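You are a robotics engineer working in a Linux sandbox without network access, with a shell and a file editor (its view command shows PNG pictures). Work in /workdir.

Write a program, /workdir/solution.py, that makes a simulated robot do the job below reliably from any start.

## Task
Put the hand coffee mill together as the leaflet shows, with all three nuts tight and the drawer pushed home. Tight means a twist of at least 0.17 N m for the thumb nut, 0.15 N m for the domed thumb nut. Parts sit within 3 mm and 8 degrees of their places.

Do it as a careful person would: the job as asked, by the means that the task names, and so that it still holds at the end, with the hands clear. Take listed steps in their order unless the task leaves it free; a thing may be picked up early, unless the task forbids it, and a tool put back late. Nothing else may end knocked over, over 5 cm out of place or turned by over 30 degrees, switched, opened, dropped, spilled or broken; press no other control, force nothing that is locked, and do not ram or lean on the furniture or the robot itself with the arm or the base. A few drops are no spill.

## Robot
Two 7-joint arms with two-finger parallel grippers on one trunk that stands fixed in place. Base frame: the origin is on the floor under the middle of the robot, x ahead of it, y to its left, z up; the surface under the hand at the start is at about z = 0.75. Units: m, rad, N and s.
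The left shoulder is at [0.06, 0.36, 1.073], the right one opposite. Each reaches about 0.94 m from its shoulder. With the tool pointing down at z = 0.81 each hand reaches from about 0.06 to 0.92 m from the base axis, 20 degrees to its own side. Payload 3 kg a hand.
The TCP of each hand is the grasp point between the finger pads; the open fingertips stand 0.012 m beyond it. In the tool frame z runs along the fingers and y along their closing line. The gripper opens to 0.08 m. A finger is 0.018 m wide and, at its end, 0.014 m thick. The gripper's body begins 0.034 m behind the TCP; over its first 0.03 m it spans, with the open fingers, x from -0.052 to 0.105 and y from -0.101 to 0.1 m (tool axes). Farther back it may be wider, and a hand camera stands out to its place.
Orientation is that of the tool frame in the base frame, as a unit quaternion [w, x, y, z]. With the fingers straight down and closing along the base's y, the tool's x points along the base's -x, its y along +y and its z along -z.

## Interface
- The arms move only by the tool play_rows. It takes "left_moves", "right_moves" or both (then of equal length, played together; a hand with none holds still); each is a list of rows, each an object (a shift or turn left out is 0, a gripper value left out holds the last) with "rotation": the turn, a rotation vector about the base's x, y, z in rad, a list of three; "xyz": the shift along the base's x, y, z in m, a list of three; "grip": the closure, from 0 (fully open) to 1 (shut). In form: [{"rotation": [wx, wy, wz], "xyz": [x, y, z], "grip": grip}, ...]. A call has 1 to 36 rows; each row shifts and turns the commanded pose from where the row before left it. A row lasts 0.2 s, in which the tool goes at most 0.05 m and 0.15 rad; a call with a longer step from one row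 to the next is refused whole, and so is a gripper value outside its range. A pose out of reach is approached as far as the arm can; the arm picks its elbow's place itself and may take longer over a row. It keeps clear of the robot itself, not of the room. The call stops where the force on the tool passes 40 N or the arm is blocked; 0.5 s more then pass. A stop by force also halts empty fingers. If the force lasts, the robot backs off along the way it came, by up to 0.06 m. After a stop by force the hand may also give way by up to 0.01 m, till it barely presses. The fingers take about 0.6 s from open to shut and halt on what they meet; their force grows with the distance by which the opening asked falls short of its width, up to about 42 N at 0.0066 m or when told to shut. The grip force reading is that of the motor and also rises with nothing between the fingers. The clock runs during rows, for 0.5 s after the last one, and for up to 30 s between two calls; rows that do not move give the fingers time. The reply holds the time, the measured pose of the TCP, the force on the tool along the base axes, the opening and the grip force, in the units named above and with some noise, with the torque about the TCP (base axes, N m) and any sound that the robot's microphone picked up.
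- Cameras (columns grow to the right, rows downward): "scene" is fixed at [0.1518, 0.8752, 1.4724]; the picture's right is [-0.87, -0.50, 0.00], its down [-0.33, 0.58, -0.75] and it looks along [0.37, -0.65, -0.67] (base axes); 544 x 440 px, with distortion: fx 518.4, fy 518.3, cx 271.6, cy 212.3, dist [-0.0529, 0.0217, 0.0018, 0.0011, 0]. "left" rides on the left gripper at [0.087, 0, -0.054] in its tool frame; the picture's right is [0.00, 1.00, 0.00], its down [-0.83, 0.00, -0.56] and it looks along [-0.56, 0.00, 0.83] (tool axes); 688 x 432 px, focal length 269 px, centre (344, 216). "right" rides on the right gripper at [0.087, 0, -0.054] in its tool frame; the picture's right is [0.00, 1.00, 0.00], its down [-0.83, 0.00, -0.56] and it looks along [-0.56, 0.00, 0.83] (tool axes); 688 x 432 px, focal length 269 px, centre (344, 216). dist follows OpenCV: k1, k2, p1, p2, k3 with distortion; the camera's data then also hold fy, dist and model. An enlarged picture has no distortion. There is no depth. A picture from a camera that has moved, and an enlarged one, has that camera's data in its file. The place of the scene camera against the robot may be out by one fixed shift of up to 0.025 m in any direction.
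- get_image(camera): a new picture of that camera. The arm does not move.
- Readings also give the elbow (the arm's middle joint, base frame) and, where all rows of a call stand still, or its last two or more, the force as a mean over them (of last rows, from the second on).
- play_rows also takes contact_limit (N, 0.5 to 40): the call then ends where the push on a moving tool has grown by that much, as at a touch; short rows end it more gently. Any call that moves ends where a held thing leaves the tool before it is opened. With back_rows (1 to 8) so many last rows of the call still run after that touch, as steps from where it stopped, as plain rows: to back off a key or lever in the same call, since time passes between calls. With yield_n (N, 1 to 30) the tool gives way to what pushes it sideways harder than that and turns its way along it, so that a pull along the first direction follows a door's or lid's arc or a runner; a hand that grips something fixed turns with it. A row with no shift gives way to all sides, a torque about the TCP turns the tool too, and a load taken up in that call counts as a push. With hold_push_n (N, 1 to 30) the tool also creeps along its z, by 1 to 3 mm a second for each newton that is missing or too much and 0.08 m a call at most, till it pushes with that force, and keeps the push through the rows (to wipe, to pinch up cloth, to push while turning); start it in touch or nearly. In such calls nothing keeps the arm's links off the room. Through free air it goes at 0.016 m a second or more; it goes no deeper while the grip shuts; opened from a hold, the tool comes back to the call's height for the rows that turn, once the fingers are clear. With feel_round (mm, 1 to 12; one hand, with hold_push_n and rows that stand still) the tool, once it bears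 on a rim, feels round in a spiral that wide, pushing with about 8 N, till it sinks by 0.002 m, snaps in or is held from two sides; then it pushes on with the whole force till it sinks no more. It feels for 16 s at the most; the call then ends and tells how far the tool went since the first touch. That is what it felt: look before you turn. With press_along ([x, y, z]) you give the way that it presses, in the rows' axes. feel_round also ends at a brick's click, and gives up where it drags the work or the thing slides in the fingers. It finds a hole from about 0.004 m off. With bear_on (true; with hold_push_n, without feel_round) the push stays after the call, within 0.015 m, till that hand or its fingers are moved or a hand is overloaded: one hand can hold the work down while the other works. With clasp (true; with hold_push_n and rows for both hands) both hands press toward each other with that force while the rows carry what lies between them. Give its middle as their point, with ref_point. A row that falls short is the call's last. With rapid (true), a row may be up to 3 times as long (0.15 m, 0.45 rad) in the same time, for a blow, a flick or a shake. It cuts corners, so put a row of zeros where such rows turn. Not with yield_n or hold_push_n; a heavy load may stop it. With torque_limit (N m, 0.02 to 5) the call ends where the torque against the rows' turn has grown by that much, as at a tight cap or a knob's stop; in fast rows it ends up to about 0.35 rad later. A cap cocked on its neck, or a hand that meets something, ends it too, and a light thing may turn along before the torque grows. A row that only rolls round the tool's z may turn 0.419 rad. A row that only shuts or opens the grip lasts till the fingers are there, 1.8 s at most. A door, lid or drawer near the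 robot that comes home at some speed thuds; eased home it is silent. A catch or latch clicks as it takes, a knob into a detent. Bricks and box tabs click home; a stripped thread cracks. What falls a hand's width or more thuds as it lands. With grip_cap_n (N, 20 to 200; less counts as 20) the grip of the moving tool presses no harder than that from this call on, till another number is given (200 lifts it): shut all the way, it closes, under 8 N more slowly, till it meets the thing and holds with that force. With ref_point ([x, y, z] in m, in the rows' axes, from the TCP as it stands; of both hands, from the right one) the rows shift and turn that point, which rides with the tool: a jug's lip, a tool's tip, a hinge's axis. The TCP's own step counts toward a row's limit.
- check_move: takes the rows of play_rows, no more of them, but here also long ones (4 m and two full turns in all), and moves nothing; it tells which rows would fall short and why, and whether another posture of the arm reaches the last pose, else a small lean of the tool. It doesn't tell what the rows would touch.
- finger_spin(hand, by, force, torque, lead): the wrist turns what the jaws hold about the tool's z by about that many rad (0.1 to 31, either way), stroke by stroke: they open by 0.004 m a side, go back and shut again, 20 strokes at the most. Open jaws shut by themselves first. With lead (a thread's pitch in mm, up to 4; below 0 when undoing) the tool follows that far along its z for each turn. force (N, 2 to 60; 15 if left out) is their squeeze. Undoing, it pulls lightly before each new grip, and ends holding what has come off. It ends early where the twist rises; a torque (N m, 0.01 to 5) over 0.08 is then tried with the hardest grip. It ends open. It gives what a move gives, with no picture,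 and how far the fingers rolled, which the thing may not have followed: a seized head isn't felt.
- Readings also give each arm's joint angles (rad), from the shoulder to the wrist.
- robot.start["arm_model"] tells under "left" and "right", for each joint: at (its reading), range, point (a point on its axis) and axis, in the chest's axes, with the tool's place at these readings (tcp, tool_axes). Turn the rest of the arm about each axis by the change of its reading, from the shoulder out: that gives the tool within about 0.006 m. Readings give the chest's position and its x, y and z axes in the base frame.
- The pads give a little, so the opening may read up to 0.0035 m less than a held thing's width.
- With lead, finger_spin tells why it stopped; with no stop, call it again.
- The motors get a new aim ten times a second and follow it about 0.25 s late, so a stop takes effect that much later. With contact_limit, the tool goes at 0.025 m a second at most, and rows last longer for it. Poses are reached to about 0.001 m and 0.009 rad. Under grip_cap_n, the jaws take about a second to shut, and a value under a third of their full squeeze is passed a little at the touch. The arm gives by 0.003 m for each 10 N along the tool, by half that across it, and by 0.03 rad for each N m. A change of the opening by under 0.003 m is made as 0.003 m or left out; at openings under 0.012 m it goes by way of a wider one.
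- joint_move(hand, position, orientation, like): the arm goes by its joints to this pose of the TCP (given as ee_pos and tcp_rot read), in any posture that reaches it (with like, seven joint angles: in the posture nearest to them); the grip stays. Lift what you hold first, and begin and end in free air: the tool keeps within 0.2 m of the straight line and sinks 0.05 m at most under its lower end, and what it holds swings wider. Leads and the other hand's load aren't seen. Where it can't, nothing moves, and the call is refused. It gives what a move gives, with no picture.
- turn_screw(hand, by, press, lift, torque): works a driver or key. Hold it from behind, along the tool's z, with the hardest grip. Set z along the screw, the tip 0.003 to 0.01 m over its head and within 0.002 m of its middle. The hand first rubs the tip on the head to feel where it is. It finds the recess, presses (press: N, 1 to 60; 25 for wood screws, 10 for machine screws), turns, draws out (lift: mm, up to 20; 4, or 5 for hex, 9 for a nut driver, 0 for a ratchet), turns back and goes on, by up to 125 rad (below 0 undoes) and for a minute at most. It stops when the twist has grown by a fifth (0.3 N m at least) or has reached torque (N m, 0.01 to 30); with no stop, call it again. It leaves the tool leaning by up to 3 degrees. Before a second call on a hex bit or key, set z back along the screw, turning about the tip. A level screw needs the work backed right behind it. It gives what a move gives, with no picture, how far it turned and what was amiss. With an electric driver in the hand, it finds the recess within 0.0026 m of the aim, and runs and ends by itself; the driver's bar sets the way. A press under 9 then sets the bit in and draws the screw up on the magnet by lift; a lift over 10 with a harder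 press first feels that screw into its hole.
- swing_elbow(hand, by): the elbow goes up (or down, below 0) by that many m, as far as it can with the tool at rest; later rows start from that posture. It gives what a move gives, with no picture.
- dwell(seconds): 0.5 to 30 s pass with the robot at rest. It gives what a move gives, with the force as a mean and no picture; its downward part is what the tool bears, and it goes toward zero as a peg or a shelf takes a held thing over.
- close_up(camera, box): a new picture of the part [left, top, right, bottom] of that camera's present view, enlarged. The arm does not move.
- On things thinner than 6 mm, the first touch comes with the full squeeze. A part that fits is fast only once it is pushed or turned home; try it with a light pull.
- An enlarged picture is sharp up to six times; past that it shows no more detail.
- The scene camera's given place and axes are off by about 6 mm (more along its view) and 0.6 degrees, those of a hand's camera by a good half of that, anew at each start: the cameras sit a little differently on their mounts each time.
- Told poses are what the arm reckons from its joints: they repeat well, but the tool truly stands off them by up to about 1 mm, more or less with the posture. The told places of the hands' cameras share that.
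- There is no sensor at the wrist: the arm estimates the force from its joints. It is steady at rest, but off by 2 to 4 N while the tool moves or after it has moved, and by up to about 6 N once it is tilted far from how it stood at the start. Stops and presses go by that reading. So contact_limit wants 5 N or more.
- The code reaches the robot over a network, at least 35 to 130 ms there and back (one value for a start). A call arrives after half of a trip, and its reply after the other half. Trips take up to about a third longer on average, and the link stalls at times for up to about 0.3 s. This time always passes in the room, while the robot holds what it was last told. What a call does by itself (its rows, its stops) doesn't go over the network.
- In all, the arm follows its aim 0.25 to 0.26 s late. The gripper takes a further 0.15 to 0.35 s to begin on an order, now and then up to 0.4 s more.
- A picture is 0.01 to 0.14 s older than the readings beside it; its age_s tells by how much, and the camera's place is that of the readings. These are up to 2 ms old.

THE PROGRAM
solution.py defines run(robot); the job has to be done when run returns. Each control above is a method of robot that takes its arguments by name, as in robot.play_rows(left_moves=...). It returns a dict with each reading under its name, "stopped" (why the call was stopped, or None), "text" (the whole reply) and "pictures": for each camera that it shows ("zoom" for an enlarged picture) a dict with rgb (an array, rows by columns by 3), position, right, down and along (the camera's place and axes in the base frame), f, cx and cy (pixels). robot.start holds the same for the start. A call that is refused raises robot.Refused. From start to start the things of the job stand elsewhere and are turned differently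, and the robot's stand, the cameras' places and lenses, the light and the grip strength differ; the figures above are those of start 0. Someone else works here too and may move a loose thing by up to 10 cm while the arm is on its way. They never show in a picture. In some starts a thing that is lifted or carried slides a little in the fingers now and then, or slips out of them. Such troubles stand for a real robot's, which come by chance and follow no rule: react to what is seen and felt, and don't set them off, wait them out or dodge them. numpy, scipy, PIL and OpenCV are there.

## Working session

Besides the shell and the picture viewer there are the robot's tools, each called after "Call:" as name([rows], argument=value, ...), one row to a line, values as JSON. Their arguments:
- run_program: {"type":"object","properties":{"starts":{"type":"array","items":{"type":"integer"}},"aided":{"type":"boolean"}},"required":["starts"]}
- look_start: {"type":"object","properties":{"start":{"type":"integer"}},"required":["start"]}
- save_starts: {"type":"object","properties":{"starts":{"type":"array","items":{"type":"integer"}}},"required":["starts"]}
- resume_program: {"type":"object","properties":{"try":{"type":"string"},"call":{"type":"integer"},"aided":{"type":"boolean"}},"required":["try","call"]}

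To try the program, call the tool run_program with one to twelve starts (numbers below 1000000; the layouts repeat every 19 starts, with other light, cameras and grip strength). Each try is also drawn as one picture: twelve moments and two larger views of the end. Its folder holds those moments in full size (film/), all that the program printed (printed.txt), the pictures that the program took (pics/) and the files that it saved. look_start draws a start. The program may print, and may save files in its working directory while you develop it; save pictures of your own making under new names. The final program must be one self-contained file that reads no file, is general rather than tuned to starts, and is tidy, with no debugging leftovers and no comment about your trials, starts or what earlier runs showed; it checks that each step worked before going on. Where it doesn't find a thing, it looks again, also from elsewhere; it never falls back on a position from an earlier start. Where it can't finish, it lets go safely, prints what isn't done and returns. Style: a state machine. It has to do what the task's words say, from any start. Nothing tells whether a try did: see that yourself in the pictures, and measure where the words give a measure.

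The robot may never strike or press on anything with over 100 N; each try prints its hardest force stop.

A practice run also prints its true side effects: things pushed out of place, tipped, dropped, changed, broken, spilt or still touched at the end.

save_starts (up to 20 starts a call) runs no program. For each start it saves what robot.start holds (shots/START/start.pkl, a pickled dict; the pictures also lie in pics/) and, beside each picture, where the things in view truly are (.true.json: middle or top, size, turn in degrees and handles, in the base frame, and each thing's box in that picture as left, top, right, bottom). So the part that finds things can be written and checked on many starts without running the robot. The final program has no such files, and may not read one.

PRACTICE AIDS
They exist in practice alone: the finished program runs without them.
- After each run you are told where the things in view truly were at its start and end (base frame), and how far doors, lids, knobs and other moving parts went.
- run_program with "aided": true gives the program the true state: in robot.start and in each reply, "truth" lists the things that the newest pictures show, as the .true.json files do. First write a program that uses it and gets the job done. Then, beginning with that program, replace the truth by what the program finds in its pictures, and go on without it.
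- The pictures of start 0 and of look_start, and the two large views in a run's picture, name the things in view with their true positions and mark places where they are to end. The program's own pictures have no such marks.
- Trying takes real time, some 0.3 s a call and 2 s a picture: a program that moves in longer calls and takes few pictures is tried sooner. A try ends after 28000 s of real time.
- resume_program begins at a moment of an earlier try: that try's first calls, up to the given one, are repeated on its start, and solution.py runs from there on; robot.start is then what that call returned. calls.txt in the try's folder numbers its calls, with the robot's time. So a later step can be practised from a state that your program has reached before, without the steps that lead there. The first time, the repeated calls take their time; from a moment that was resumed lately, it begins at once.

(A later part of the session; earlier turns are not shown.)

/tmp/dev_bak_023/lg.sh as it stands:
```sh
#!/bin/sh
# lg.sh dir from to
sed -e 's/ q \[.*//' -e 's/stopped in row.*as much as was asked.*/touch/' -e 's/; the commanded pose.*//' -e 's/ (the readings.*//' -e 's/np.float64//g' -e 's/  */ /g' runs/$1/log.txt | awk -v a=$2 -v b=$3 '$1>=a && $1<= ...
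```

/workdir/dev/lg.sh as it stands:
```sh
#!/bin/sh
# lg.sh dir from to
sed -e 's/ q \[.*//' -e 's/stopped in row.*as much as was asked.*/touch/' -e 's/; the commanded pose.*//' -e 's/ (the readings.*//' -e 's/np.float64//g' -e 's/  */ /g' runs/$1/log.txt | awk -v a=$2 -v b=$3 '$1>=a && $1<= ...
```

```bash
cd /workdir; for d in 037_start89 037_start93; do echo == $d; sh dev/lg.sh $d 0 2000 170 | awk '/GRASP crank/{f=1} /PLAN dom/{f=0} f' | head -30;  sh dev/lg.sh $d 0 2000 170 | awk '/GRASP drawer/{f=1} f' | head -40; done
```

```text
== 037_start89
 732.0 c392 GRASP crank
 735.6 c394 fit d098 match crank met 0.71 d [ 0.4 -0.4 1.2] [ 0. -0. 0.3] [723.5 -11.2 750.8] y79.3 t0.2
 738.2 c396 feel short 0.4 F [1.6, -1.6, 1.0] side [-0.6 -0.6 0.5]
 741.7 c400 grip 11.2 20.4
 742.7 c402 fit d099 match crank met 0.77 d [ 0.7 -0.3 -0.3] [ 0.8 -0.6 0.3] [723.4 -11.3 770.4] y79.6 t1.2
 742.7 c402 CARRY crank
 746.7 c403 SEAT crank
 746.7 c404 fit d100 match crank met 0.75 d [-0.2 -0.2 0.3] [-1.3 0.5 -0.1] rel [-0.4 0.5 182.9] y164.7 t1.4
 746.7 c405 fit d101 sight_case case met 0.90 d [0.1 0.4 0. ] [-0. 0. 0.] [660.7 213.7 750.2] y-88.9 t0.0
 746.7 c406 square d102 [0.83, 0.83, 0.56, 0.82] False [0.3 -0.2 154.7] y164.5 t0.0
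 751.6 c410 feel short 1.0 F [0.5, -0.4, 1.7] side [0.5 0.1 1. ]
 752.8 c411 grip 20.2 0.1
 754.6 c413 CHECK crank
 754.6 c414 fit d103 sight_case case met 0.95 d [-0.1 -0.1 -0.2] [-0. -0. -0.] [660.6 213.5 750.0] y-88.9 t0.0
 754.6 c415 fit d104 match crank met 0.51 d [ 0.1 0.7 -0.4] [-2.3 0.1 -0.8] rel [-0.7 0.1 149.5] y164.0 t2.3
 754.6 c415 fit d105 match crank met 0.72 d [-0.1 1. -1.7] [-0.5 1.6 -1. ] rel [-0.2 -0.3 150.6] y164.0 t7.9
 754.6 c415 PLAN crank
 754.6 c415 FIND domed nut
 777.4 c427 spot domed nut 0.37 [821.3 -79.8 765.3] y-144.9 t175.9 | 0.35 [822.0 -80.7 750.0] y-0.0 t0.0 | 0.17 [819.3 484.3 762.8] y-89.5 t90.0 tint [[-0.1, 0.15], [-0.0
 777.4 c427 spot domed nut 0.23 [572.4 248.6 850.4] y86.0 t86.8 | 0.19 [618.8 298.6 861.2] y-0.1 t89.7 | 0.16 [586.5 171.6 845.4] y90.0 t87.9 tint [[0.23, -0.08], [0.32, 
 801.8 c432 call swing_elbow 1.0s None 
 801.8 c433 spot domed nut 0.40 [822.1 -82.2 763.5] y-143.9 t178.9 | 0.14 [816.9 -84.4 756.7] y118.7 t98.3 | 0.09 [813.4 -75.1 742.4] y0.1 t8.3 tint [[0.0, 0.16], [-0.02,
 801.8 c433 make_out d106 domed nut met 0.00 [821.3 -79.8 765.3] y-144.9 t175.9 -> [822.1 -82.2 763.4] y-143.9 t178.9
 815.5 c438 spot domed nut tint 
 815.5 c438 make_out d107 domed nut met 0.29 [572.4 248.6 850.4] y86.0 t86.8 -> [568.6 247.0 851.4] y85.4 t80.2
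 823.7 c442 spot domed nut 0.14 [641.6 333.5 870.3] y-143.4 t170.3 | 0.11 [642.7 334.5 852.0] y-0.1 t3.5 | 0.10 [683.7 321.0 847.2] y0.0 t2.2 tint [[0.29, -0.27], [0.03, 
 823.7 c442 make_out d108 domed nut met 0.41 [618.8 298.6 861.2] y-0.1 t89.7 -> [678.9 324.1 851.6] y-0.7 t5.0
 823.7 c442 SETBACK the domed nut is nowhere to be seen
 823.7 c442 RECOVER domed nut
1414.2 c733 GRASP drawer
1424.6 c736 call swing_elbow 1.0s None 
1428.8 c739 fit d177 sight_case case met 0.77 d [-0.4 0.2 -0.2] [-0. 0.1 0. ] [660.4 213.8 750.2] y-88.8 t0.1
1432.1 c741 fit d178 match drawer met 0.70 d [ 0.1 0.2 -0.1] [ 0. -0.1 0.1] [475.0 11.9 750.3] y-77.9 t0.2
1434.7 c743 feel short -0.1 F [1.2, 0.4, 1.3] side [-0.3 0.1 -0.1]
1438.2 c747 grip 4.7 20.5
1439.2 c749 fit d179 match drawer met 0.53 d [-0.3 -0.2 0.8] [-0.1 0.2 0.4] [474.2 12.2 770.8] y-77.4 t0.2
1439.2 c749 fit d180 match drawer met 0.31 d [ 1.5 0.4 -1.9] [ 1.6 -2.1 -0.6] [472.7 12.1 770.6] y-78.4 t4.6
1439.2 c749 fit d181 match drawer met 0.36 d [-0.9 -0.5 1.5] [-0.4 1.2 0.4] [477.2 12.7 769.3] y-77.4 t5.6
1439.2 c749 fit d182 match drawer met 0.33 d [-0.4 -0.1 -0.9] [-0. -0.5 0.1] [467.3 10.8 775.3] y-77.8 t15.0
1439.2 c749 fit d183 match drawer met 0.24 d [-0.2 -0.5 -0.3] [-0.1 0.5 0.5] [482.5 13.7 765.4] y-77.3 t15.0
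1439.2 c749 fit d184 match drawer met 0.54 d [-0.3 -0.2 0.9] [-0.1 0.2 0.3] [474.2 12.2 770.8] y-77.5 t0.2
1439.2 c749 fit d185 match drawer met 0.54 d [ 2.9 0.5 -1.7] [ 1.4 -6.5 0.4] [474.2 12.2 770.8] y-77.5 t0.2
1439.2 c749 fit d186 match drawer met 0.54 d [-3.8 -1. 3. ] [-1.6 6.9 0.4] [474.2 12.2 770.8] y-77.4 t0.2
1439.2 c749 fit d187 match drawer met 0.33 d [ 3.9 0.2 -3.9] [ 0.2 -5.6 -0.6] [471.6 11.1 772.3] y-78.5 t10.0
1439.2 c749 fit d188 match drawer met 0.33 d [-6.2 -2.1 5.4] [-1.9 4.2 -2.3] [476.6 12.2 771.2] y-80.1 t11.0
1439.2 c749 CARRY drawer
1442.0 c750 SEAT drawer
1442.0 c751 fit d189 match drawer met 0.52 d [-0.2 0.4 -0.3] [ 0. -0.1 -0.2] [456.4 210.1 771.6] y-89.3 t0.1
1442.0 c751 fit d190 match drawer met 0.38 d [ 2.4 0.4 -2.3] [ 0.2 -1.8 0.3] [455.8 210.0 772.1] y-88.9 t5.1
1442.0 c751 fit d191 match drawer met 0.42 d [-2.9 0.4 2.6] [-0. 2.3 -0.2] [457.3 210.1 772.2] y-89.3 t4.5
1442.0 c751 fit d192 match drawer met 0.38 d [-2. 0.8 -0.6] [0.7 1.1 0.6] [447.8 210.3 777.5] y-88.6 t16.7
1442.0 c751 fit d193 match drawer met 0.28 d [-1.6 0. 0.3] [-0.5 1.1 -0.5] rel [0.0 -197.2 17.5] y-0.8 t14.4
1442.0 c751 fit d194 match drawer met 0.52 d [-0.2 0.4 -0.3] [ 0. -0.1 -0.1] [456.4 210.1 771.6] y-89.3 t0.1
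1442.0 c751 fit d195 match drawer met 0.35 d [ 2.9 1.1 -2.3] [ 2.4 -4.9 2. ] [456.3 210.7 772.1] y-87.0 t3.0
1442.0 c751 fit d196 match drawer met 0.53 d [-3.8 0.4 1.9] [-0. 6.7 -0.3] [456.3 210.1 771.6] y-89.4 t0.2
1442.0 c751 fit d197 match drawer met 0.38 d [-3.7 0.1 0.2] [-0.9 5.5 -1.2] [446.1 209.7 778.3] y-90.3 t21.1
1442.0 c751 fit d198 match drawer met 0.37 d [-7.6 0. 5. ] [-1.1 6.3 -0.8] [457.3 209.8 772.6] y-89.9 t9.1
1453.6 c761 feel short 0.7 F [-2.3, -0.7, -1.4] side [-0.7 0.9 -0.5]
1455.1 c762 grip 13.7 0.0
1457.3 c764 CHECK drawer
1457.3 c765 fit d199 sight_case case met 0.74 d [-0.8 -1.1 0.8] [ 0. 0. -0.5] [659.6 212.7 751.0] y-89.3 t0.0
1457.3 c766 fit d200 match drawer met 0.65 d [ 1.9 0.6 -0.9] [-0.5 -0.2 0.6] rel [-0.6 -108.1 11.9] y0.4 t0.5
1457.3 c766 PLAN drawer
1457.3 c766 PUSH drawer
1469.0 c769 fit d201 sight_case case met 0.85 d [ 0.8 -0.2 -0.2] [-0. -0.2 0.4] [660.5 212.5 750.8] y-88.9 t0.2
1469.0 c770 fit d202 match drawer met 0.61 d [ 0.2 0.6 -1.1] [-0.4 -0.9 -0.4] rel [-0.6 -107.9 11.7] y0.1 t1.0
1469.0 c770 fit d203 match drawer met 0.63 d [ 0.6 0.7 -1.1] [ 0.1 -1.8 -0.3] rel [-0.7 -107.4 11.7] y0.1 t1.8
1474.5 c772 feel short 0.3 F [2.2, 0.0, -0.5] side [-0.3 -1.1 -0.4]
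1478.6 c775 fit d204 sight_case case met 0.86 d [ 0. 0.2 -0.1] [-0. -0.2 -0. ] [660.5 212.7 750.7] y-88.9 t0.2
== 037_start93
 669.1 c380 GRASP crank
 674.2 c382 fit d098 match crank met 0.70 d [ 0. -0.4 0.2] [-0. 0. 0.2] [763.7 82.9 750.7] y-159.1 t0.1
 677.0 c384 feel short 0.3 F [-0.1, -0.5, 0.6] side [ 0.3 -0.1 0.3]
 681.6 c388 grip 11.2 26.9
 682.6 c390 fit d099 match crank met 0.78 d [-0.3 1.2 0.3] [-0.5 1.4 0.4] [762.8 84.2 770.5] y-158.7 t1.5
 682.6 c390 CARRY crank
 688.9 c391 SEAT crank
 688.9 c392 fit d100 match crank met 0.76 d [-0.6 1.1 0.1] [-0.3 -0.3 -0.2] rel [-2.2 0.4 183.4] y66.7 t0.5
 688.9 c393 fit d101 sight_case case met 0.86 d [-0.4 -0. -0. ] [-0. 0. 0.3] [621.4 377.2 750.2] y-58.2 t0.0
 688.9 c394 square d102 [0.79, 0.79, 0.5, 0.79] False [0.3 0.4 154.8] y67.0 t0.0
 694.4 c398 feel short 1.1 F [0.0, -0.5, 3.3] side [ 0.1 -0.8 1.1]
 695.6 c399 grip 20.2 0.1
 697.5 c401 CHECK crank
 697.5 c402 fit d103 sight_case case met 0.85 d [-0.1 0. 0. ] [-0. 0. -0.] [621.3 377.2 750.2] y-58.2 t0.0
 697.5 c403 fit d104 match crank met 0.43 d [-0.3 -0.2 -1.6] [ 0.4 0.2 -0.4] rel [0.0 -0.4 148.5] y66.1 t0.4
 697.5 c403 fit d105 match crank met 0.65 d [ 2.1 -0.6 -0.9] [0.5 2.3 0.4] rel [1.2 0.7 151.5] y67.1 t9.1
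 697.5 c403 PLAN crank
 697.5 c403 move left domed nut at [733.8 141.1 750.7] y0.0 t0.0 h0.3>-0.8 lean -0.30>-0.30 fit cpu 0.8
 697.5 c403 GRASP domed nut
 702.0 c405 fit d106 match domed met 0.68 d [-0.4 0.2 0. ] [ 0. 0. -0.] [733.3 141.4 750.7] y-0.0 t0.0
 704.7 c407 feel short 0.4 F [0.8, -0.4, -1.0] side [ 0.1 -0.2 0.4]
 708.5 c411 grip 23.8 26.9
 709.5 c413 fit d107 match domed met 0.72 d [-0.3 1.3 -0.2] [ 0.2 -0.4 -0. ] [733.3 142.4 770.3] y-0.0 t0.4
 709.5 c413 CARRY domed nut
 713.5 c414 SEAT domed nut
 713.5 c415 fit d108 match domed met 0.73 d [-0.9 -0.2 -0.3] [-0.5 0.1 -0. ] rel [-0.9 -1.1 176.2] y0.2 t0.5
 713.5 c416 fit d109 sight_case case met 0.84 d [-0. -0. 0.2] [-0. 0. -0.1] [621.3 377.2 750.4] y-58.4 t0.0
 713.5 c417 square d110 [0.81, 0.81, 0.81, 0.81] False [-0.8 0.8 154.7] y67.0 t0.0
 718.1 c421 feel short 6.9 F [0.4, -0.2, -1.1] side [-0.5 -0.8 7. ]
 722.7 c422 call play_rows 4.6s stopped in row 2 (left hand): it sank and bears again, or is held from two sides
 981.8 c563 GRASP drawer
 993.3 c570 call swing_elbow 1.4s None 
 995.9 c573 call swing_elbow 1.4s None 
 995.9 c574 calib right [-2.57 0.96 2.21] [ 0.0009 -0.0024 -0.0009] met 0.69 [621.7 376.2 750.0] y-58.1 t0.0
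 998.9 c577 fit d161 sight_case case met 0.77 d [-0.1 0. 0.1] [ 0. -0. -0.] [621.6 376.2 750.1] y-58.1 t0.0
1002.2 c579 fit d162 match drawer met 0.74 d [ 0.7 -0.5 0.5] [-0.1 0.1 0.1] [539.8 94.7 750.5] y-18.7 t0.2
1004.8 c581 feel short -0.4 F [0.4, -0.1, 3.0] side [-0.6 -0.7 -0.3]
1008.6 c585 grip 4.7 27.1
1009.6 c587 fit d163 match drawer met 0.67 d [ 1.7 -0.5 1. ] [-0.2 0. 0.5] [541.4 93.7 770.9] y-18.2 t0.2
1009.6 c587 CARRY drawer
1011.9 c588 SEAT drawer
1011.9 c589 fit d164 match drawer met 0.57 d [-1.1 0.8 -0.1] [-0. -0.1 0.2] [448.1 270.7 771.3] y-58.1 t0.3
1011.9 c589 fit d165 match drawer met 0.36 d [ 1.1 2. -2.4] [ 0.5 -0.4 0.7] [447.5 270.2 771.5] y-57.6 t6.0
1011.9 c589 fit d166 match drawer met 0.31 d [-1.9 -0.3 1.9] [-1.4 0.5 0.2] [450.2 271.4 771.1] y-58.0 t6.0
1011.9 c589 fit d167 match drawer met 0.31 d [-2.3 -0.1 -1. ] [-0.9 0.4 -0.5] [440.9 266.2 776.7] y-58.8 t16.1
1011.9 c589 fit d168 match drawer met 0.31 d [-1.5 -0.3 0.2] [-0.9 0.2 -1. ] rel [-1.4 -195.7 17.3] y-1.2 t15.1
1011.9 c589 fit d169 match drawer met 0.57 d [-1.1 0.8 -0.1] [-0. -0.1 0.2] [448.1 270.7 771.3] y-58.1 t0.3
1011.9 c589 fit d170 match drawer met 0.56 d [ 1.7 2.6 -2.7] [ 3.7 -5.8 0.3] [448.0 270.7 771.3] y-58.0 t0.2
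1011.9 c589 fit d171 match drawer met 0.57 d [-4.1 -1. 2.1] [-3.6 5.8 0.1] [448.1 270.7 771.3] y-58.1 t0.3
1011.9 c589 fit d172 match drawer met 0.31 d [-2.5 -0.4 -1.2] [-3. 2.4 -1.3] [440.7 265.9 776.4] y-59.6 t18.9
1011.9 c589 fit d173 match drawer met 0.40 d [-8. -3.5 6.4] [-3.5 6.5 -1.3] [448.2 270.7 773.5] y-59.6 t8.4
1021.3 c599 track [ 0.87 1.18 0.11 0.97 -0.29 0.74 0.54] real [ 0.89 0.92 0.08 1.46 -0.34 0.52 0.66]
1021.3 c599 feel short 70.4 F [1.3, -0.3, 2.1] side [-59.3 -37.9 -0.8]
1034.8 c600 wriggle short -9.4 F [-0.1, -0.7, 1.6] side [7.7 5.5 0. ]
1037.2 c602 grip 13.7 0.0
1039.4 c604 CHECK drawer
1039.4 c605 fit d174 sight_case case met 0.76 d [3.3 1.5 0.4] [-0.1 -0. 0.7] [624.9 377.7 750.6] y-57.4 t0.1
1039.4 c606 fit d175 match drawer met 0.61 d [-1.3 1.1 -0.7] [ 0.1 -0.2 -1.3] rel [-1.7 -113.2 12.1] y-0.9 t0.2
1039.4 c606 fit d176 match drawer met 0.48 d [-1. 1.2 -1.2] [ 1.4 -1.3 -0.5] rel [-1.5 -116.3 14.2] y-0.1 t5.0
1039.4 c606 fit d177 match drawer met 0.45 d [-2.2 0.3 0.7] [-1.9 3.7 -0.4] rel [-1.5 -110.7 11.3] y0.0 t2.7
1039.4 c606 fit d178 match drawer met 0.22 d [-0.5 0.5 -0.9] [-0.8 -0.3 1.2] rel [-0.7 -119.9 18.4] y1.6 t15.7
1039.4 c606 fit d179 match drawer met 0.25 d [-0.7 0.4 0. ] [-1.5 0.6 -0.7] rel [-0.8 -104.6 8.5] y-0.3 t14.2
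1039.4 c606 fit d180 match drawer met 0.61 d [-1.4 1.2 -0.7] [ 0.1 -0.1 -1.3] rel [-1.7 -113.2 12.1] y-0.9 t0.2
1039.4 c606 fit d181 match drawer met 0.63 d [ 1.3 2.9 -3.4] [ 3.7 -5.7 -1.3] rel [-1.7 -113.4 12.1] y-0.9 t0.1
1039.4 c606 PLAN drawer
1039.4 c606 PUSH drawer
1041.5 c608 fit d182 sight_case case met 0.84 d [-0.3 1.4 -0.4] [-0. 0. 0.8] [624.6 379.1 750.1] y-56.6 t0.0
1041.5 c609 fit d183 match drawer met 0.62 d [-1. 1.6 -1. ] [ 0.6 -1. -0.5] rel [-1.9 -113.4 11.8] y-1.4 t1.1
1047.1 c611 feel short 0.3 F [-1.1, -3.5, 1.7] side [ 0. -0.6 0.4]
1050.6 c614 fit d184 sight_case case met 0.80 d [ 0.7 -0. 0. ] [-0. 0. -0.] [625.3 379.1 750.2] y-56.6 t0.0
```

```bash
cd /workdir; sh dev/lg.sh 037_start89 0 2000 190 | grep -E "spot dom|make_out.*dom|FIND|SURVEY|SETBACK|move .*dom" | head -70
```

```text
 0.0 c0 SURVEY case
 74.7 c47 spot domed nut 0.17 [720.3 -7.5 749.1] y0.0 t0.0 | 0.11 [719.2 400.4 750.1] y-0.0 t0.0 | 0.09 [602.8 463.5 750.9] y-0.0 t0.0 tint [[-0.08, 0.17], [-0.05, 0.12]]
 74.7 c47 spot domed nut 0.17 [720.3 -7.5 749.1] y0.0 t0.0 | 0.11 [719.2 400.4 750.1] y-0.0 t0.0 | 0.09 [602.8 463.5 750.9] y-0.0 t0.0 tint [[-0.08, 0.17], [-0.05, 0.12]]
 115.0 c52 spot domed nut 0.07 [713.3 -10.3 771.4] y-143.2 t171.8 | 0.01 [748.4 16.4 769.1] y-144.0 t179.5 | 0.01 [741.7 -31.9 747.3] y-0.0 t2.9 tint [[0.05, 0.05], [-0.04, 0.06]]
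 115.0 c52 make_out d000 domed nut met 0.25 [720.3 -7.5 749.1] y0.0 t0.0 -> [712.7 -11.2 774.6] y-136.9 t153.2
 754.6 c415 FIND domed nut
 777.4 c427 spot domed nut 0.37 [821.3 -79.8 765.3] y-144.9 t175.9 | 0.35 [822.0 -80.7 750.0] y-0.0 t0.0 | 0.17 [819.3 484.3 762.8] y-89.5 t90.0 tint [[-0.1, 0.15], [-0.04, 0.1]]
 777.4 c427 spot domed nut 0.23 [572.4 248.6 850.4] y86.0 t86.8 | 0.19 [618.8 298.6 861.2] y-0.1 t89.7 | 0.16 [586.5 171.6 845.4] y90.0 t87.9 tint [[0.23, -0.08], [0.32, -0.13]]
 801.8 c433 spot domed nut 0.40 [822.1 -82.2 763.5] y-143.9 t178.9 | 0.14 [816.9 -84.4 756.7] y118.7 t98.3 | 0.09 [813.4 -75.1 742.4] y0.1 t8.3 tint [[0.0, 0.16], [-0.02, 0.08]]
 801.8 c433 make_out d106 domed nut met 0.00 [821.3 -79.8 765.3] y-144.9 t175.9 -> [822.1 -82.2 763.4] y-143.9 t178.9
 815.5 c438 spot domed nut tint 
 815.5 c438 make_out d107 domed nut met 0.29 [572.4 248.6 850.4] y86.0 t86.8 -> [568.6 247.0 851.4] y85.4 t80.2
 823.7 c442 spot domed nut 0.14 [641.6 333.5 870.3] y-143.4 t170.3 | 0.11 [642.7 334.5 852.0] y-0.1 t3.5 | 0.10 [683.7 321.0 847.2] y0.0 t2.2 tint [[0.29, -0.27], [0.03, -0.04]]
 823.7 c442 make_out d108 domed nut met 0.41 [618.8 298.6 861.2] y-0.1 t89.7 -> [678.9 324.1 851.6] y-0.7 t5.0
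 823.7 c442 SETBACK the domed nut is nowhere to be seen
 823.7 c442 FIND domed nut
 847.9 c455 spot domed nut 0.32 [820.6 -79.1 766.8] y-144.6 t175.9 | 0.19 [472.3 465.9 762.3] y-89.7 t90.0 | 0.19 [473.5 415.5 762.7] y-90.5 t90.0 tint [[-0.07, 0.15], [-0.04, 0.09]]
 847.9 c455 spot domed nut 0.16 [563.0 248.7 849.7] y85.4 t82.1 | 0.15 [717.8 209.5 845.4] y86.6 t98.3 | 0.14 [713.7 334.4 846.3] y174.3 t100.4 tint [[0.22, -0.04], [0.46, -0.42]]
 869.4 c459 spot domed nut 0.04 [471.1 522.7 750.7] y-0.5 t18.9 | 0.03 [510.5 455.2 762.8] y112.7 t93.0 | 0.03 [435.5 448.2 761.4] y82.1 t87.5 tint [[0.32, -0.31], [0.3, -0.24]]
 869.4 c459 make_out d109 domed nut met 0.18 [472.3 465.9 762.3] y-89.7 t90.0 -> [506.9 453.5 767.6] y103.4 t96.0
 877.8 c463 spot domed nut 0.07 [465.2 409.0 769.8] y-142.6 t159.3 | 0.05 [435.7 427.4 763.9] y89.4 t94.8 | 0.02 [459.7 442.4 762.5] y85.2 t92.7 tint [[0.29, -0.25], [0.28, -0.23]]
 877.8 c463 make_out d110 domed nut met 0.19 [473.5 415.5 762.7] y-90.5 t90.0 -> [466.2 411.4 767.3] y-140.6 t159.0
 886.3 c467 spot domed nut 0.05 [455.1 545.5 764.1] y83.9 t80.7 | 0.03 [466.2 530.2 769.7] y-143.9 t171.9 | 0.02 [470.7 558.8 763.6] y-100.3 t95.8 tint [[0.31, -0.31], [0.28, -0.23]]
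 886.3 c467 make_out d111 domed nut met 0.36 [471.8 535.5 763.7] y-90.3 t90.0 -> [454.9 541.2 762.5] y81.4 t77.0
 886.3 c467 SETBACK the domed nut is nowhere to be seen
 886.3 c467 FIND domed nut
 911.5 c479 spot domed nut 0.42 [821.4 -80.2 765.0] y-144.9 t175.9 | 0.38 [822.2 -80.7 750.5] y-0.0 t0.0 | 0.21 [820.3 -68.9 762.5] y0.8 t90.0 tint [[-0.1, 0.1], [-0.03, 0.09]]
 911.5 c479 spot domed nut 0.14 [669.2 206.5 839.1] y-0.0 t1.3 | 0.13 [667.9 208.8 854.9] y-144.1 t173.7 | 0.13 [674.0 305.2 870.4] y-144.8 t172.6 tint [[0.23, -0.25], [0.08, -0.38]]
 934.2 c483 spot domed nut 0.23 [843.9 469.8 764.7] y-24.8 t80.7 | 0.10 [839.1 416.7 764.8] y-145.0 t174.2 | 0.08 [838.0 418.5 746.6] y0.0 t4.7 tint [[0.06, 0.0], [0.05, 0.02]]
 934.2 c483 make_out d112 domed nut met 0.30 [815.3 431.9 758.7] y82.3 t90.0 -> [836.0 420.0 748.4] y15.4 t1.8
 943.1 c487 spot domed nut 0.07 [835.3 341.9 763.7] y-143.4 t175.3 | 0.05 [841.8 285.3 765.2] y-143.7 t175.5 | 0.04 [850.6 291.9 747.7] y0.4 t15.6 tint [[0.06, -0.01], [0.06, -0.0]]
 943.1 c487 make_out d113 domed nut met 0.35 [816.6 295.0 759.3] y79.0 t90.0 -> [819.4 305.0 758.1] y82.7 t71.3
 953.1 c491 spot domed nut 0.06 [717.2 224.3 852.5] y85.1 t96.1 | 0.02 [708.3 206.4 838.2] y-0.0 t1.6 tint [[0.22, 0.0]]
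 953.1 c491 make_out d114 domed nut met 0.41 [669.2 206.5 839.1] y-0.0 t1.3 -> [672.2 206.8 839.2] y-7.1 t33.3
 953.1 c491 SETBACK the domed nut is nowhere to be seen
 953.1 c491 FIND domed nut
 977.5 c503 spot domed nut 0.34 [821.1 -79.7 766.0] y-144.5 t175.9 | 0.30 [822.3 -81.1 750.3] y0.0 t0.0 | 0.17 [803.7 561.1 762.2] y88.8 t90.0 tint [[-0.11, 0.19], [-0.09, 0.17]]
 977.5 c503 spot domed nut 0.18 [569.9 249.5 848.4] y90.3 t80.2 | 0.16 [586.7 173.5 844.8] y83.6 t83.8 | 0.12 [730.5 214.2 852.3] y88.6 t90.9 tint [[0.25, -0.03], [0.36, -0.15]]
 998.8 c507 spot domed nut 0.07 [825.2 537.2 768.6] y-143.7 t164.8 | 0.06 [829.2 537.6 749.8] y0.0 t13.5 | 0.05 [792.0 609.8 762.1] y110.8 t92.4 tint [[-0.02, 0.05], [-0.02, 0.05]]
 998.8 c507 make_out d115 domed nut met 0.35 [803.7 561.1 762.2] y88.8 t90.0 -> [795.2 608.8 766.3] y147.2 t136.6
1010.1 c511 spot domed nut 0.19 [640.9 153.7 839.3] y136.4 t83.0 | 0.13 [585.3 162.2 846.7] y86.6 t85.0 | 0.11 [579.1 151.0 852.0] y-143.8 t173.3 tint [[0.29, -0.06], [0.1, 0.07]]
1010.1 c511 make_out d116 domed nut met 0.29 [586.7 173.5 844.8] y83.6 t83.8 -> [641.4 153.4 837.9] y132.1 t81.3
1019.1 c515 spot domed nut 0.12 [806.5 188.9 839.1] y-0.0 t5.5 | 0.11 [816.0 204.5 848.4] y-35.5 t91.6 | 0.06 [742.1 201.8 858.8] y-144.3 t174.4 tint [[0.05, -0.0], [0.45, -0.28]]
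1019.1 c515 make_out d117 domed nut met 0.42 [730.5 214.2 852.3] y88.6 t90.9 -> [807.6 204.8 847.3] y-32.1 t75.2
1019.1 c515 SETBACK the domed nut is nowhere to be seen
1019.1 c515 SURVEY domed nut
1089.1 c560 spot domed nut 0.27 [822.3 -80.9 750.8] y0.0 t0.0 | 0.16 [986.0 413.7 752.1] y-0.0 t0.0 | 0.12 [718.9 400.2 750.4] y-0.0 t0.0 tint [[-0.09, 0.15], [-0.05, 0.08]]
1089.1 c560 move right domed nut at [822.3 -80.9 750.8] y0.0 t0.0 h0.0>0.8 lean -0.30>-0.30 fit cpu 1.4
```

```bash
cd /workdir; ls runs/037_start89/d106*; cat dev/mont.py | head -20; cat dev/t22.py | head -30; cat dev/t7.py; cat dev/e_find.py
```

```text
runs/037_start89/d106_ex0.jpg
runs/037_start89/d106_ex1.jpg
import sys,cv2,numpy as np,os,glob
out=sys.argv[1]; cols=int(sys.argv[2]); sc=float(sys.argv[3]); fs=[]
for a in sys.argv[4:]: fs+=sorted(glob.glob(a))
ims=[]
for f in fs:
    im=cv2.imread(f); im=(255*(im/255.)**0.7).astype(np.uint8)
    k=min(688*sc/im.shape[1],432*sc/im.shape[0])
    im=cv2.resize(im,None,fx=k,fy=k,interpolation=cv2.INTER_AREA)
    c=np.zeros((int(432*sc)+1,int(688*sc)+1,3),np.uint8); c[:im.shape[0],:im.shape[1]]=im
    lab=f.split('/'); lab=(lab[1][:12]+' ' if len(lab)>2 else '')+lab[-1][:-4]
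    cv2.putText(c,lab,(3,14),0,0.45,(0,255,255),1); ims.append(c)
while len(ims)%cols: ims.append(ims[0]*0)
cv2.imwrite(out,np.vstack([np.hstack(ims[i:i+cols]) for i in range(0,len(ims),cols)]))
__name__='x'
exec(open('/workdir/dev/t7.py').read())
import json,glob,re
def picture(d,n):
    C=[int(l.split()[0]) for l in open(d+'/calls.txt') if l.split()[-1] in('close_up','get_image')]; P=sorted(glob.glob(d+'/pics/*.png'),key=lambda f:int(f.split('/')[-1].split('_')[0]))[3:]
    f=P[C.index(n)]; p=json.load(open(f[:-3]+'json')); p['rgb']=cv2.imread(f)[:,:,::-1]; return p
def view(d,n,a,opening=SPAN):
    v=View(picture(d,n),a.mount); v.screens=[(boxes_shape([*finger_boxes(opening),BODY[0]]),v.told@inverse(CAMERA))]; return v
def shots(d,a,b): return [int(l.split()[0]) for l in open(d+'/calls.txt') if l.split()[-1] in('close_up','get_image') and a<=int(l.split()[0])<=b]
def overlay(v,shape,F,name):
    im=(255*(v.rgb[:,:,::-1]/255.)**0.7).astype(np.uint8).copy(); t=Trace(v,shape,inverse(v.camera)@F,0.6*MM)
    if len(t.points):
        m=t.likeness(np.zeros(len(t.points)),0.2*MM)[0].max(1)
        for (u,w),k in zip(t.pixels,m): cv2.circle(im,(int(u*16),int(w*16)),10,(0,255,0) if k>0.4 else (0,0,255),-1,cv2.LINE_AA,4)
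    cv2.imwrite(name,im)
exec(open('/workdir/dev/off.py').read())
class R:
    def __init__(s,d): s.start=pickle.load(open(d+'/start.pk','rb'))
def load(d,n):
    r=R(d); c=Crew(r); b=c.bench; s=pickle.load(open(f'{d}/st{n:03d}.pk','rb')); b.fixed=s['fixed']
    for p,v in zip(b.parts,s['parts']): p.frame,p.known,p.mounted,p.done,p.spoilt=v
    for a,v in zip(b.arms,s['arms']): a.mount,a.calibrated,a.reading=v
    return c,b
if __name__=='__main__':
    c,b=load('runs/018_start39',18); a=b.left
    print(a.limits.round(2), a.joints, fmt(a.tool), fmt(b.right.tool))
    for place,h,l in STATIONS:
        for st in (0*X,.07*X,.07*Y):
            t=stance((0,0,0),h,l); t=shifted(t,place-(t@CAMERA)[:3,3]+st)
            w=carry(t,-.207*Z); j=a.solve(t)
            print(place,st,'%.3f'%np.linalg.norm(w-a.pivots[0]),None if j is None else j.round(2))


# --------------------------------------------------------------------------- searching pictures

CELL = 2 * MM               # the grain of a bird's-eye map
TILE = 24                   # cells that share one template
WAYS = 8                    # edge directions that are told apart


class Rest:
    """One way in which a shape can lie on a level surface, and how it then looks from each side."""

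    def __init__(self, shape, up, symmetry):
        self.shape, self.up = shape, up
        tipped = Rotation.align_vectors([Z], [up])[0].as_matrix()
        cloud = shape.cloud @ tipped.T
        low, high = cloud.min(0), cloud.max(0)
        self.frame = pose(-np.array([*(low + high)[:2] / 2, low[2]]), tipped)
        self.radius = np.linalg.norm(carry(self.frame, shape.cloud)[:, :2], axis=1).max()
        period = 2 * math.pi / (symmetry if abs(up[2]) > 0.99 else 1)
        count = math.ceil(period * self.radius / (3.5 * CELL))
        self.yaws = np.arange(count) * period / count
        self.height = np.median(carry(self.frame, shape.points)[:, 2])
        self._looks = {}

    def look(self, slant, side):
        """Some of the edge points, with their directions, as seen at this slant from this side."""
        key = (min(round(slant / 0.25), 4), round(side / (math.pi / 8)) % 16)
        if key not in self._looks:
            eye = turn(Z * key[1] * math.pi / 8) @ turn(Y * max(0.25 * key[0], 0.05)) @ Z * 0.45
            points, tangents = self.shape.edges(carry(inverse(self.frame), eye))
            some = np.linspace(0, len(points) - 1, 56).astype(int)
            self._looks[key] = carry(self.frame, points[some]), tangents[some] @ self.frame[:3, :3].T
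        return self._looks[key]


def stable_ups(shape, symmetry):
    """The directions, in the shape's axes, that point up when it lies at rest; its own z comes first."""
    faces, middle = ConvexHull(shape.cloud).equations, shape.cloud.mean(0)
    heights = -(faces[:, :3] @ middle + faces[:, 3])
    spins = [turn(Z * k * 2 * math.pi / symmetry) for k in range(symmetry)]
    ups = [Z]
    for i in np.argsort(heights):
        up = -faces[i, :3]
        new = max((spin @ up) @ other for spin in spins for other in ups) < math.cos(0.3)
        if new and (faces[:, :3] @ (middle - up * heights[i]) + faces[:, 3]).max() < 0.02 * MM:
            ups.append(up)
    return ups


def edge_map(view, height, corner, size):
    """A bird's-eye map of the plane at a height that tells, for each direction, where edges run that way."""
    xs, ys = (corner[i] + CELL * np.arange(size[i]) for i in (0, 1))
    pixels = view.project(np.stack([*np.meshgrid(xs, ys, indexing="ij"), np.full(size, height)], -1))
    image = view.sample(pixels, int(np.clip(math.log2(CELL * view.f / (view.camera[2, 3] - height)), 0, 3)))
    dx, dy = (cv2.Sobel(image, -1, *order, scale=1 / 8) for order in ((0, 1), (1, 0)))
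    xx, xy, yy = (dx * dx).sum(2), (dx * dy).sum(2), (dy * dy).sum(2)
    shown = view.inside(pixels) & (cv2.remap(view.unmasked, pixels.astype(np.float32), None, cv2.INTER_NEAREST) > 0)
    strength = shown * (xx + yy) / (xx + yy + 0.012 ** 2)
    layers = []
    for angle in np.arange(WAYS) * math.pi / WAYS:
        c, s = math.cos(angle), math.sin(angle)
        share = (s * s * xx - 2 * s * c * xy + c * c * yy) / (xx + yy + 1e-12)
        layer = (strength * share ** 5).astype(np.float32)
        layers.append((layer + 2 * cv2.dilate(layer, np.ones((3, 3)))) / 3)
    return (100 * (layers - 0.8 * np.mean(layers, 0))).astype(np.int8)


def scan(views, rest, surface, area, most=14):
    """The likeliest poses, with their scores, of a shape that lies in this way within an area (low, high)."""
    height, pad = surface + rest.height, int(rest.radius / CELL) + 50
    tiles = np.ceil((area[1] - area[0]) / (TILE * CELL)).astype(int)
    corner, spins = area[0] - pad * CELL, np.array([turn(Z * yaw) for yaw in rest.yaws])
    maps = [edge_map(view, height, corner, tuple(tiles * TILE + 2 * pad)) for view in views]
    maps = [np.lib.stride_tricks.sliding_window_view(edges, (TILE, TILE), (1, 2)) for edges in maps]

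    def likeness(eye, windows, middle):
        """How well one view bears the shape out, for each of its turns and each cell of a tile."""
        sight = eye - middle
        slant, side = math.acos(unit(sight)[2]), math.atan2(sight[1], sight[0])
        looks = np.array([rest.look(slant, side - yaw) for yaw in rest.yaws]) @ spins.transpose(0, 2, 1)[:, None]
        rays = np.stack([looks[:, 0], looks[:, 0] + looks[:, 1] * MM]) - sight
        spots = eye[:2] + rays[..., :2] * (height - eye[2]) / rays[..., 2:]
        run = spots[1] - spots[0]
        way = np.round(np.arctan2(run[..., 1], run[..., 0]) * WAYS / math.pi).astype(int) % WAYS
        cells = np.clip(np.round((spots[0] - corner) / CELL - TILE / 2), 0, np.array(windows.shape[1:3]) - 1).astype(int)
        return windows[way, cells[..., 0], cells[..., 1]].sum(1, dtype=np.int16).clip(0) / (100 * way.shape[1])

    found = []
    for tile in np.ndindex(*tiles):
        middle = np.array([*area[0] + (np.array(tile) + 0.5) * TILE * CELL, surface])
        scores = sum(likeness(view.camera[:3, 3], windows, middle) ** 2 for view, windows in zip(views, maps)
                     if view.inside(view.project(middle + Z * rest.height), -20))
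        if np.any(scores):
            k, *cell = np.unravel_index(scores.argmax(), scores.shape)
            place = middle + np.array([*(np.array(cell) - TILE / 2) * CELL, 0])
            found.append((math.sqrt(scores.max()), pose(place, spins[k]) @ rest.frame))
    return sorted(found, key=lambda entry: -entry[0])[:most]


def relief(views):
    """Points on whatever stands above the table, from pictures taken a little apart at one height."""
    def local_mean(values):
        return cv2.blur(values, (5, 5))

    first = views[0]
    images = [view.reduced(0) / cv2.GaussianBlur(view.reduced(0) + 0.02, (0, 0), 5) for view in views]
    images = [image * view.unmasked[..., None] for view, image in zip(views, images)]
    power = local_mean(((images[0] - local_mean(images[0])) ** 2).sum(2)) + 1e-3
    lens = np.array([[first.f, 0, first.centre[0]], [0, first.f, first.centre[1]], [0, 0, 1]])
    rays, eye = first.camera[:3, :3] @ np.linalg.inv(lens), first.camera[:3, 3]
    drops = 1 / np.arange(1 / (eye[2] - TABLE + 0.03), 1 / (eye[2] - TABLE - 0.28), 0.035)

    def warped(view, image, drop):
        warp = lens @ view.camera[:3, :3].T @ (rays - np.outer(eye - view.camera[:3, 3], rays[2]) / drop)
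        return cv2.warpPerspective(image, warp, power.shape[::-1], flags=cv2.WARP_INVERSE_MAP | cv2.INTER_LINEAR)

    costs = np.zeros((len(drops), *power.shape), np.uint8)
    for layer, drop in zip(costs, drops):
        misfit = sum((warped(view, image, drop) - images[0]) ** 2 for view, image in zip(views[1:], images[1:]))
        layer[:] = np.minimum(60 * local_mean(cv2.transform(misfit, np.ones((1, 3)))) / power, 255)
    open_below = cv2.erode(np.min([warped(view, view.unmasked, eye[2] - TABLE) for view in views], 0), np.ones((5, 5)))
    best, least = costs.argmin(0), costs.min(0)
    for near in range(-4, 5):
        np.put_along_axis(costs, np.clip(best + near, 0, len(drops) - 1)[None], 255, 0)
    sure = (costs.min(0) > 2.0 * least + 6) & (least < 60) & (open_below > 0)
    best = cv2.filterSpeckles(np.where(sure, best, -9).astype(np.int16), -9, 50, 1)[0]
    rows, columns = np.nonzero(best >= 0)
    pixels = np.stack([columns, rows, np.ones(len(rows))], 1)
    nearness, flat = 1 / drops[best[rows, columns]], 1 / (eye[2] - TABLE)
    bias = np.zeros(3)
    for band in (0.1, 0.06, 0.04, 0.03):
        table = np.abs(nearness - flat - pixels @ bias) < band
        bias = np.linalg.lstsq(pixels[table], nearness[table] - flat, rcond=None)[0]
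    ways = pixels @ rays.T
    points = eye - ways / (ways[:, 2] * (nearness - pixels @ bias))[:, None]
    return points[points[:, 2] > TABLE + 0.011]


def skyline(points):
    """A cloud over the tops and down the sides of whatever the points lie on."""
    gap, low, size = 6 * MM, np.array([0.1, -0.7]), (170, 280)
    cells = np.round((points[:, :2] - low) / gap).astype(int)
    within = ((cells >= 0) & (cells < size)).all(1)
    tops, counts = np.zeros(size, np.float32), np.zeros(size)
    np.maximum.at(tops, tuple(cells[within].T), points[within, 2] - TABLE)
    np.add.at(counts, tuple(cells[within].T), 1)
    tops = cv2.morphologyEx(tops * (counts > 5), cv2.MORPH_CLOSE, np.ones((7, 7)))
    count, islands = cv2.connectedComponents(cv2.dilate((tops > 0).astype(np.uint8), np.ones((3, 3))))
    cores = cv2.erode(tops, np.ones((3, 3))) > 0
    tops[np.bincount(islands[cores], minlength=count)[islands] == 0] = 0
    summits = (tops > 0.07) & (tops > cv2.dilate(tops, np.ones((11, 11))) - 0.015)
    tops[summits] += 0.035              # a clear top, such as a bottle's neck, does not show in the pictures
    feet, cloud = cv2.erode(tops, np.ones((3, 3))), []
    for under in np.arange(0, 0.34, 2 * gap):
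        cells = np.argwhere((tops > 0) & (tops - under >= feet))
        cloud.append(np.column_stack([low + gap * cells, TABLE + tops[tuple(cells.T)] - under]))
    return np.vstack(cloud)
```

```bash
cd /workdir; python3 dev/mont.py m1.png 2 0.8 'runs/037_start89/d106*'; cat dev/b_fit.py | sed -n 60,178p
```

```text
        colours = self.rgb[self.unmasked > 0][::7].astype(float)
        return np.median(colours[colours.sum(1) > np.percentile(colours.sum(1), 60)], 0)

    def tint(self, shape, frame, white):
        """The logarithms of red and of blue over green on a shape; None if too little of it shows."""
        points = shape.cloud[::len(shape.cloud) // 200 + 1]
        points = carry(frame, points[~shape.hides(points, carry(inverse(frame), self.camera[:3, 3]))])
        points = points[self.shows(points, shape)]
        if len(points) < 10:
            return None
        red, green, blue = np.log((255 * np.median(self.sample(self.project(points)), 0) ** 2 + 3) / white)
        return np.array([red - green, blue - green])

    def sample(self, pixels, n=0):
        grid = ((pixels + 0.5) * 0.5 ** n - 0.5).astype(np.float32)
        flat = grid.reshape(len(grid), -1, 2)
        values = cv2.remap(self.reduced(n), flat, None, cv2.INTER_LINEAR, borderMode=cv2.BORDER_REPLICATE)
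        return values.reshape(grid.shape[:-1] + (3,))


class Trace:
    """A shape's edge points in one view, and the picture's edges that run near each of them."""

    FAINT = 0.005

    def __init__(self, view, shape, relative, reach):
        self.view = view
        points, tangents = shape.edges(inverse(relative)[:3, 3])
        ways = view.pixels(carry(relative, points + tangents * 0.1 * MM)) - view.pixels(carry(relative, points))
        size = view.f * MM / np.maximum(carry(relative, points)[:, 2], 1e-3)
        keep = view.shows(carry(view.camera @ relative, points), shape)
        keep &= np.linalg.norm(ways, axis=1) > 0.03 * size
        self.points, self.size, ways = points[keep], size[keep] / MM, unit(ways[keep])
        self.normals = ways[:, ::-1] * [1, -1]
        self.pixels = view.pixels(carry(relative, self.points))
        self.offsets, self.weights, self.grain = np.zeros((0, 1)), np.zeros((0, 1)), 1
        if len(self.points):
            self._search(ways, reach * np.median(self.size))

    def _search(self, ways, reach):
        n = int(np.clip(math.ceil(math.log2(max(reach, 1) / 12)), 0, 3))
        self.grain = 2 ** n
        span = int(reach / self.grain) + 4
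        across = np.arange(-span, span + 1)[None, :, None, None] * self.normals[:, None, None]
        along = np.arange(-2, 3)[None, None, :, None] * ways[:, None, None]
        strip = self.view.sample(self.pixels[:, None, None] + (across + along) * self.grain, n).mean(2)
        slope = np.linalg.norm(strip[:, 2:] - strip[:, :-2], axis=2) / 2
        left, mid, right = slope[:, :-2], slope[:, 1:-1], slope[:, 2:]
        peaks = np.where((mid > left) & (mid >= right), mid, 0)
        fine = 0.5 * (left - right) / np.minimum(left - 2 * mid + right, -1e-9)
        best = np.argsort(-peaks, axis=1)[:, :4]
        peaks = np.take_along_axis(peaks, best, 1)
        self.offsets = (best - span + 2 + np.take_along_axis(np.clip(fine, -1, 1), best, 1)) * self.grain
        self.weights = peaks ** 2 / (peaks ** 2 + (2 * self.FAINT) ** 2) * np.sqrt(peaks / (peaks[:, :1] + 1e-9))

    def moved(self, relative):
        return ((self.view.pixels(carry(relative, self.points)) - self.pixels) * self.normals).sum(1)

    def likeness(self, moved, width):
        """For each point and each edge near it, how well they agree; and the width used, in pixels."""
        width = np.hypot(width * self.size, 0.6 * self.grain)[:, None]
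        return self.weights * np.exp(-0.5 * ((self.offsets - moved[:, None]) / width) ** 2), width[:, 0]


def adjust(place, start, leeway, reach):
    """Finds the numbers that lay shapes best onto the edges in their views.

    place(numbers) lists (view, shape, the shape's pose in the camera's axes); leeway tells how far each
    number is expected to stray from its start. Returns the numbers and the share of edges that were met.
    """
    start, leeway = np.array(start, float), np.array(leeway, float)
    free = np.flatnonzero(leeway)
    numbers, fine = start.copy(), 0.12 * MM
    stages = [reach * 0.4 ** k for k in range(8) if reach * 0.4 ** k > 1.1 * MM] + [0.8 * MM, 0.5 * MM]
    for stage in stages:
        traces = [Trace(view, shape, relative, stage) for view, shape, relative in place(numbers)]
        slopes = []
        for i in free:
            tried = place(numbers + 1e-5 * (np.arange(len(numbers)) == i))
            slopes.append(np.concatenate([t.moved(r) for t, (_, _, r) in zip(traces, tried)]) / 1e-5)
        slopes = np.array(slopes).reshape(len(free), -1).T
        ends = np.cumsum([len(t.points) for t in traces])[:-1]
        step, pull = np.zeros(len(free)), 20 / leeway[free] ** 2
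        for width in np.geomspace(0.5 * stage, max(0.2 * stage, fine), 6):
            aims, trust = [], []
            for trace, moved in zip(traces, np.split(slopes @ step, ends)):
                likeness, pixels = trace.likeness(moved, width)
                total = likeness.sum(1)
                aims.append((likeness * trace.offsets).sum(1) / np.maximum(total, 1e-9))
                trust.append(total / (total + 0.15) / pixels ** 2)
            aims, trust = np.concatenate(aims), np.concatenate(trust)
            step = np.linalg.solve(slopes.T @ (slopes * trust[:, None]) + np.diag(pull),
                                   slopes.T @ (trust * aims) - pull * (numbers - start)[free])
        numbers[free] += step
    return numbers, support(place(numbers))


def matches(placed, width=0.2 * MM):
    """For each edge point that should be in sight, how well its picture bears it out, from 0 to 1."""
    traces = [Trace(view, shape, relative, 3 * width) for view, shape, relative in placed]
    return np.concatenate([t.likeness(np.zeros(len(t.points)), width)[0].max(1) for t in traces])


def support(placed):
    met = matches(placed)
    return met.sum() / max(len(met), 20)


def laid(shapes, views, frame):
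    return [(view, shape, inverse(view.camera) @ frame) for view in views for shape in shapes]


def locate(shapes, views, guess, leeway, reach):
    """The pose near a guess that some shapes share, and the share of their edges that the views show there.

    The leeway lists how far the guess may be out along and about the base's axes.
    """
    step, met = adjust(lambda step: laid(shapes, views, nudged(guess, step)), np.zeros(6), leeway, reach)
    return nudged(guess, step), met
```

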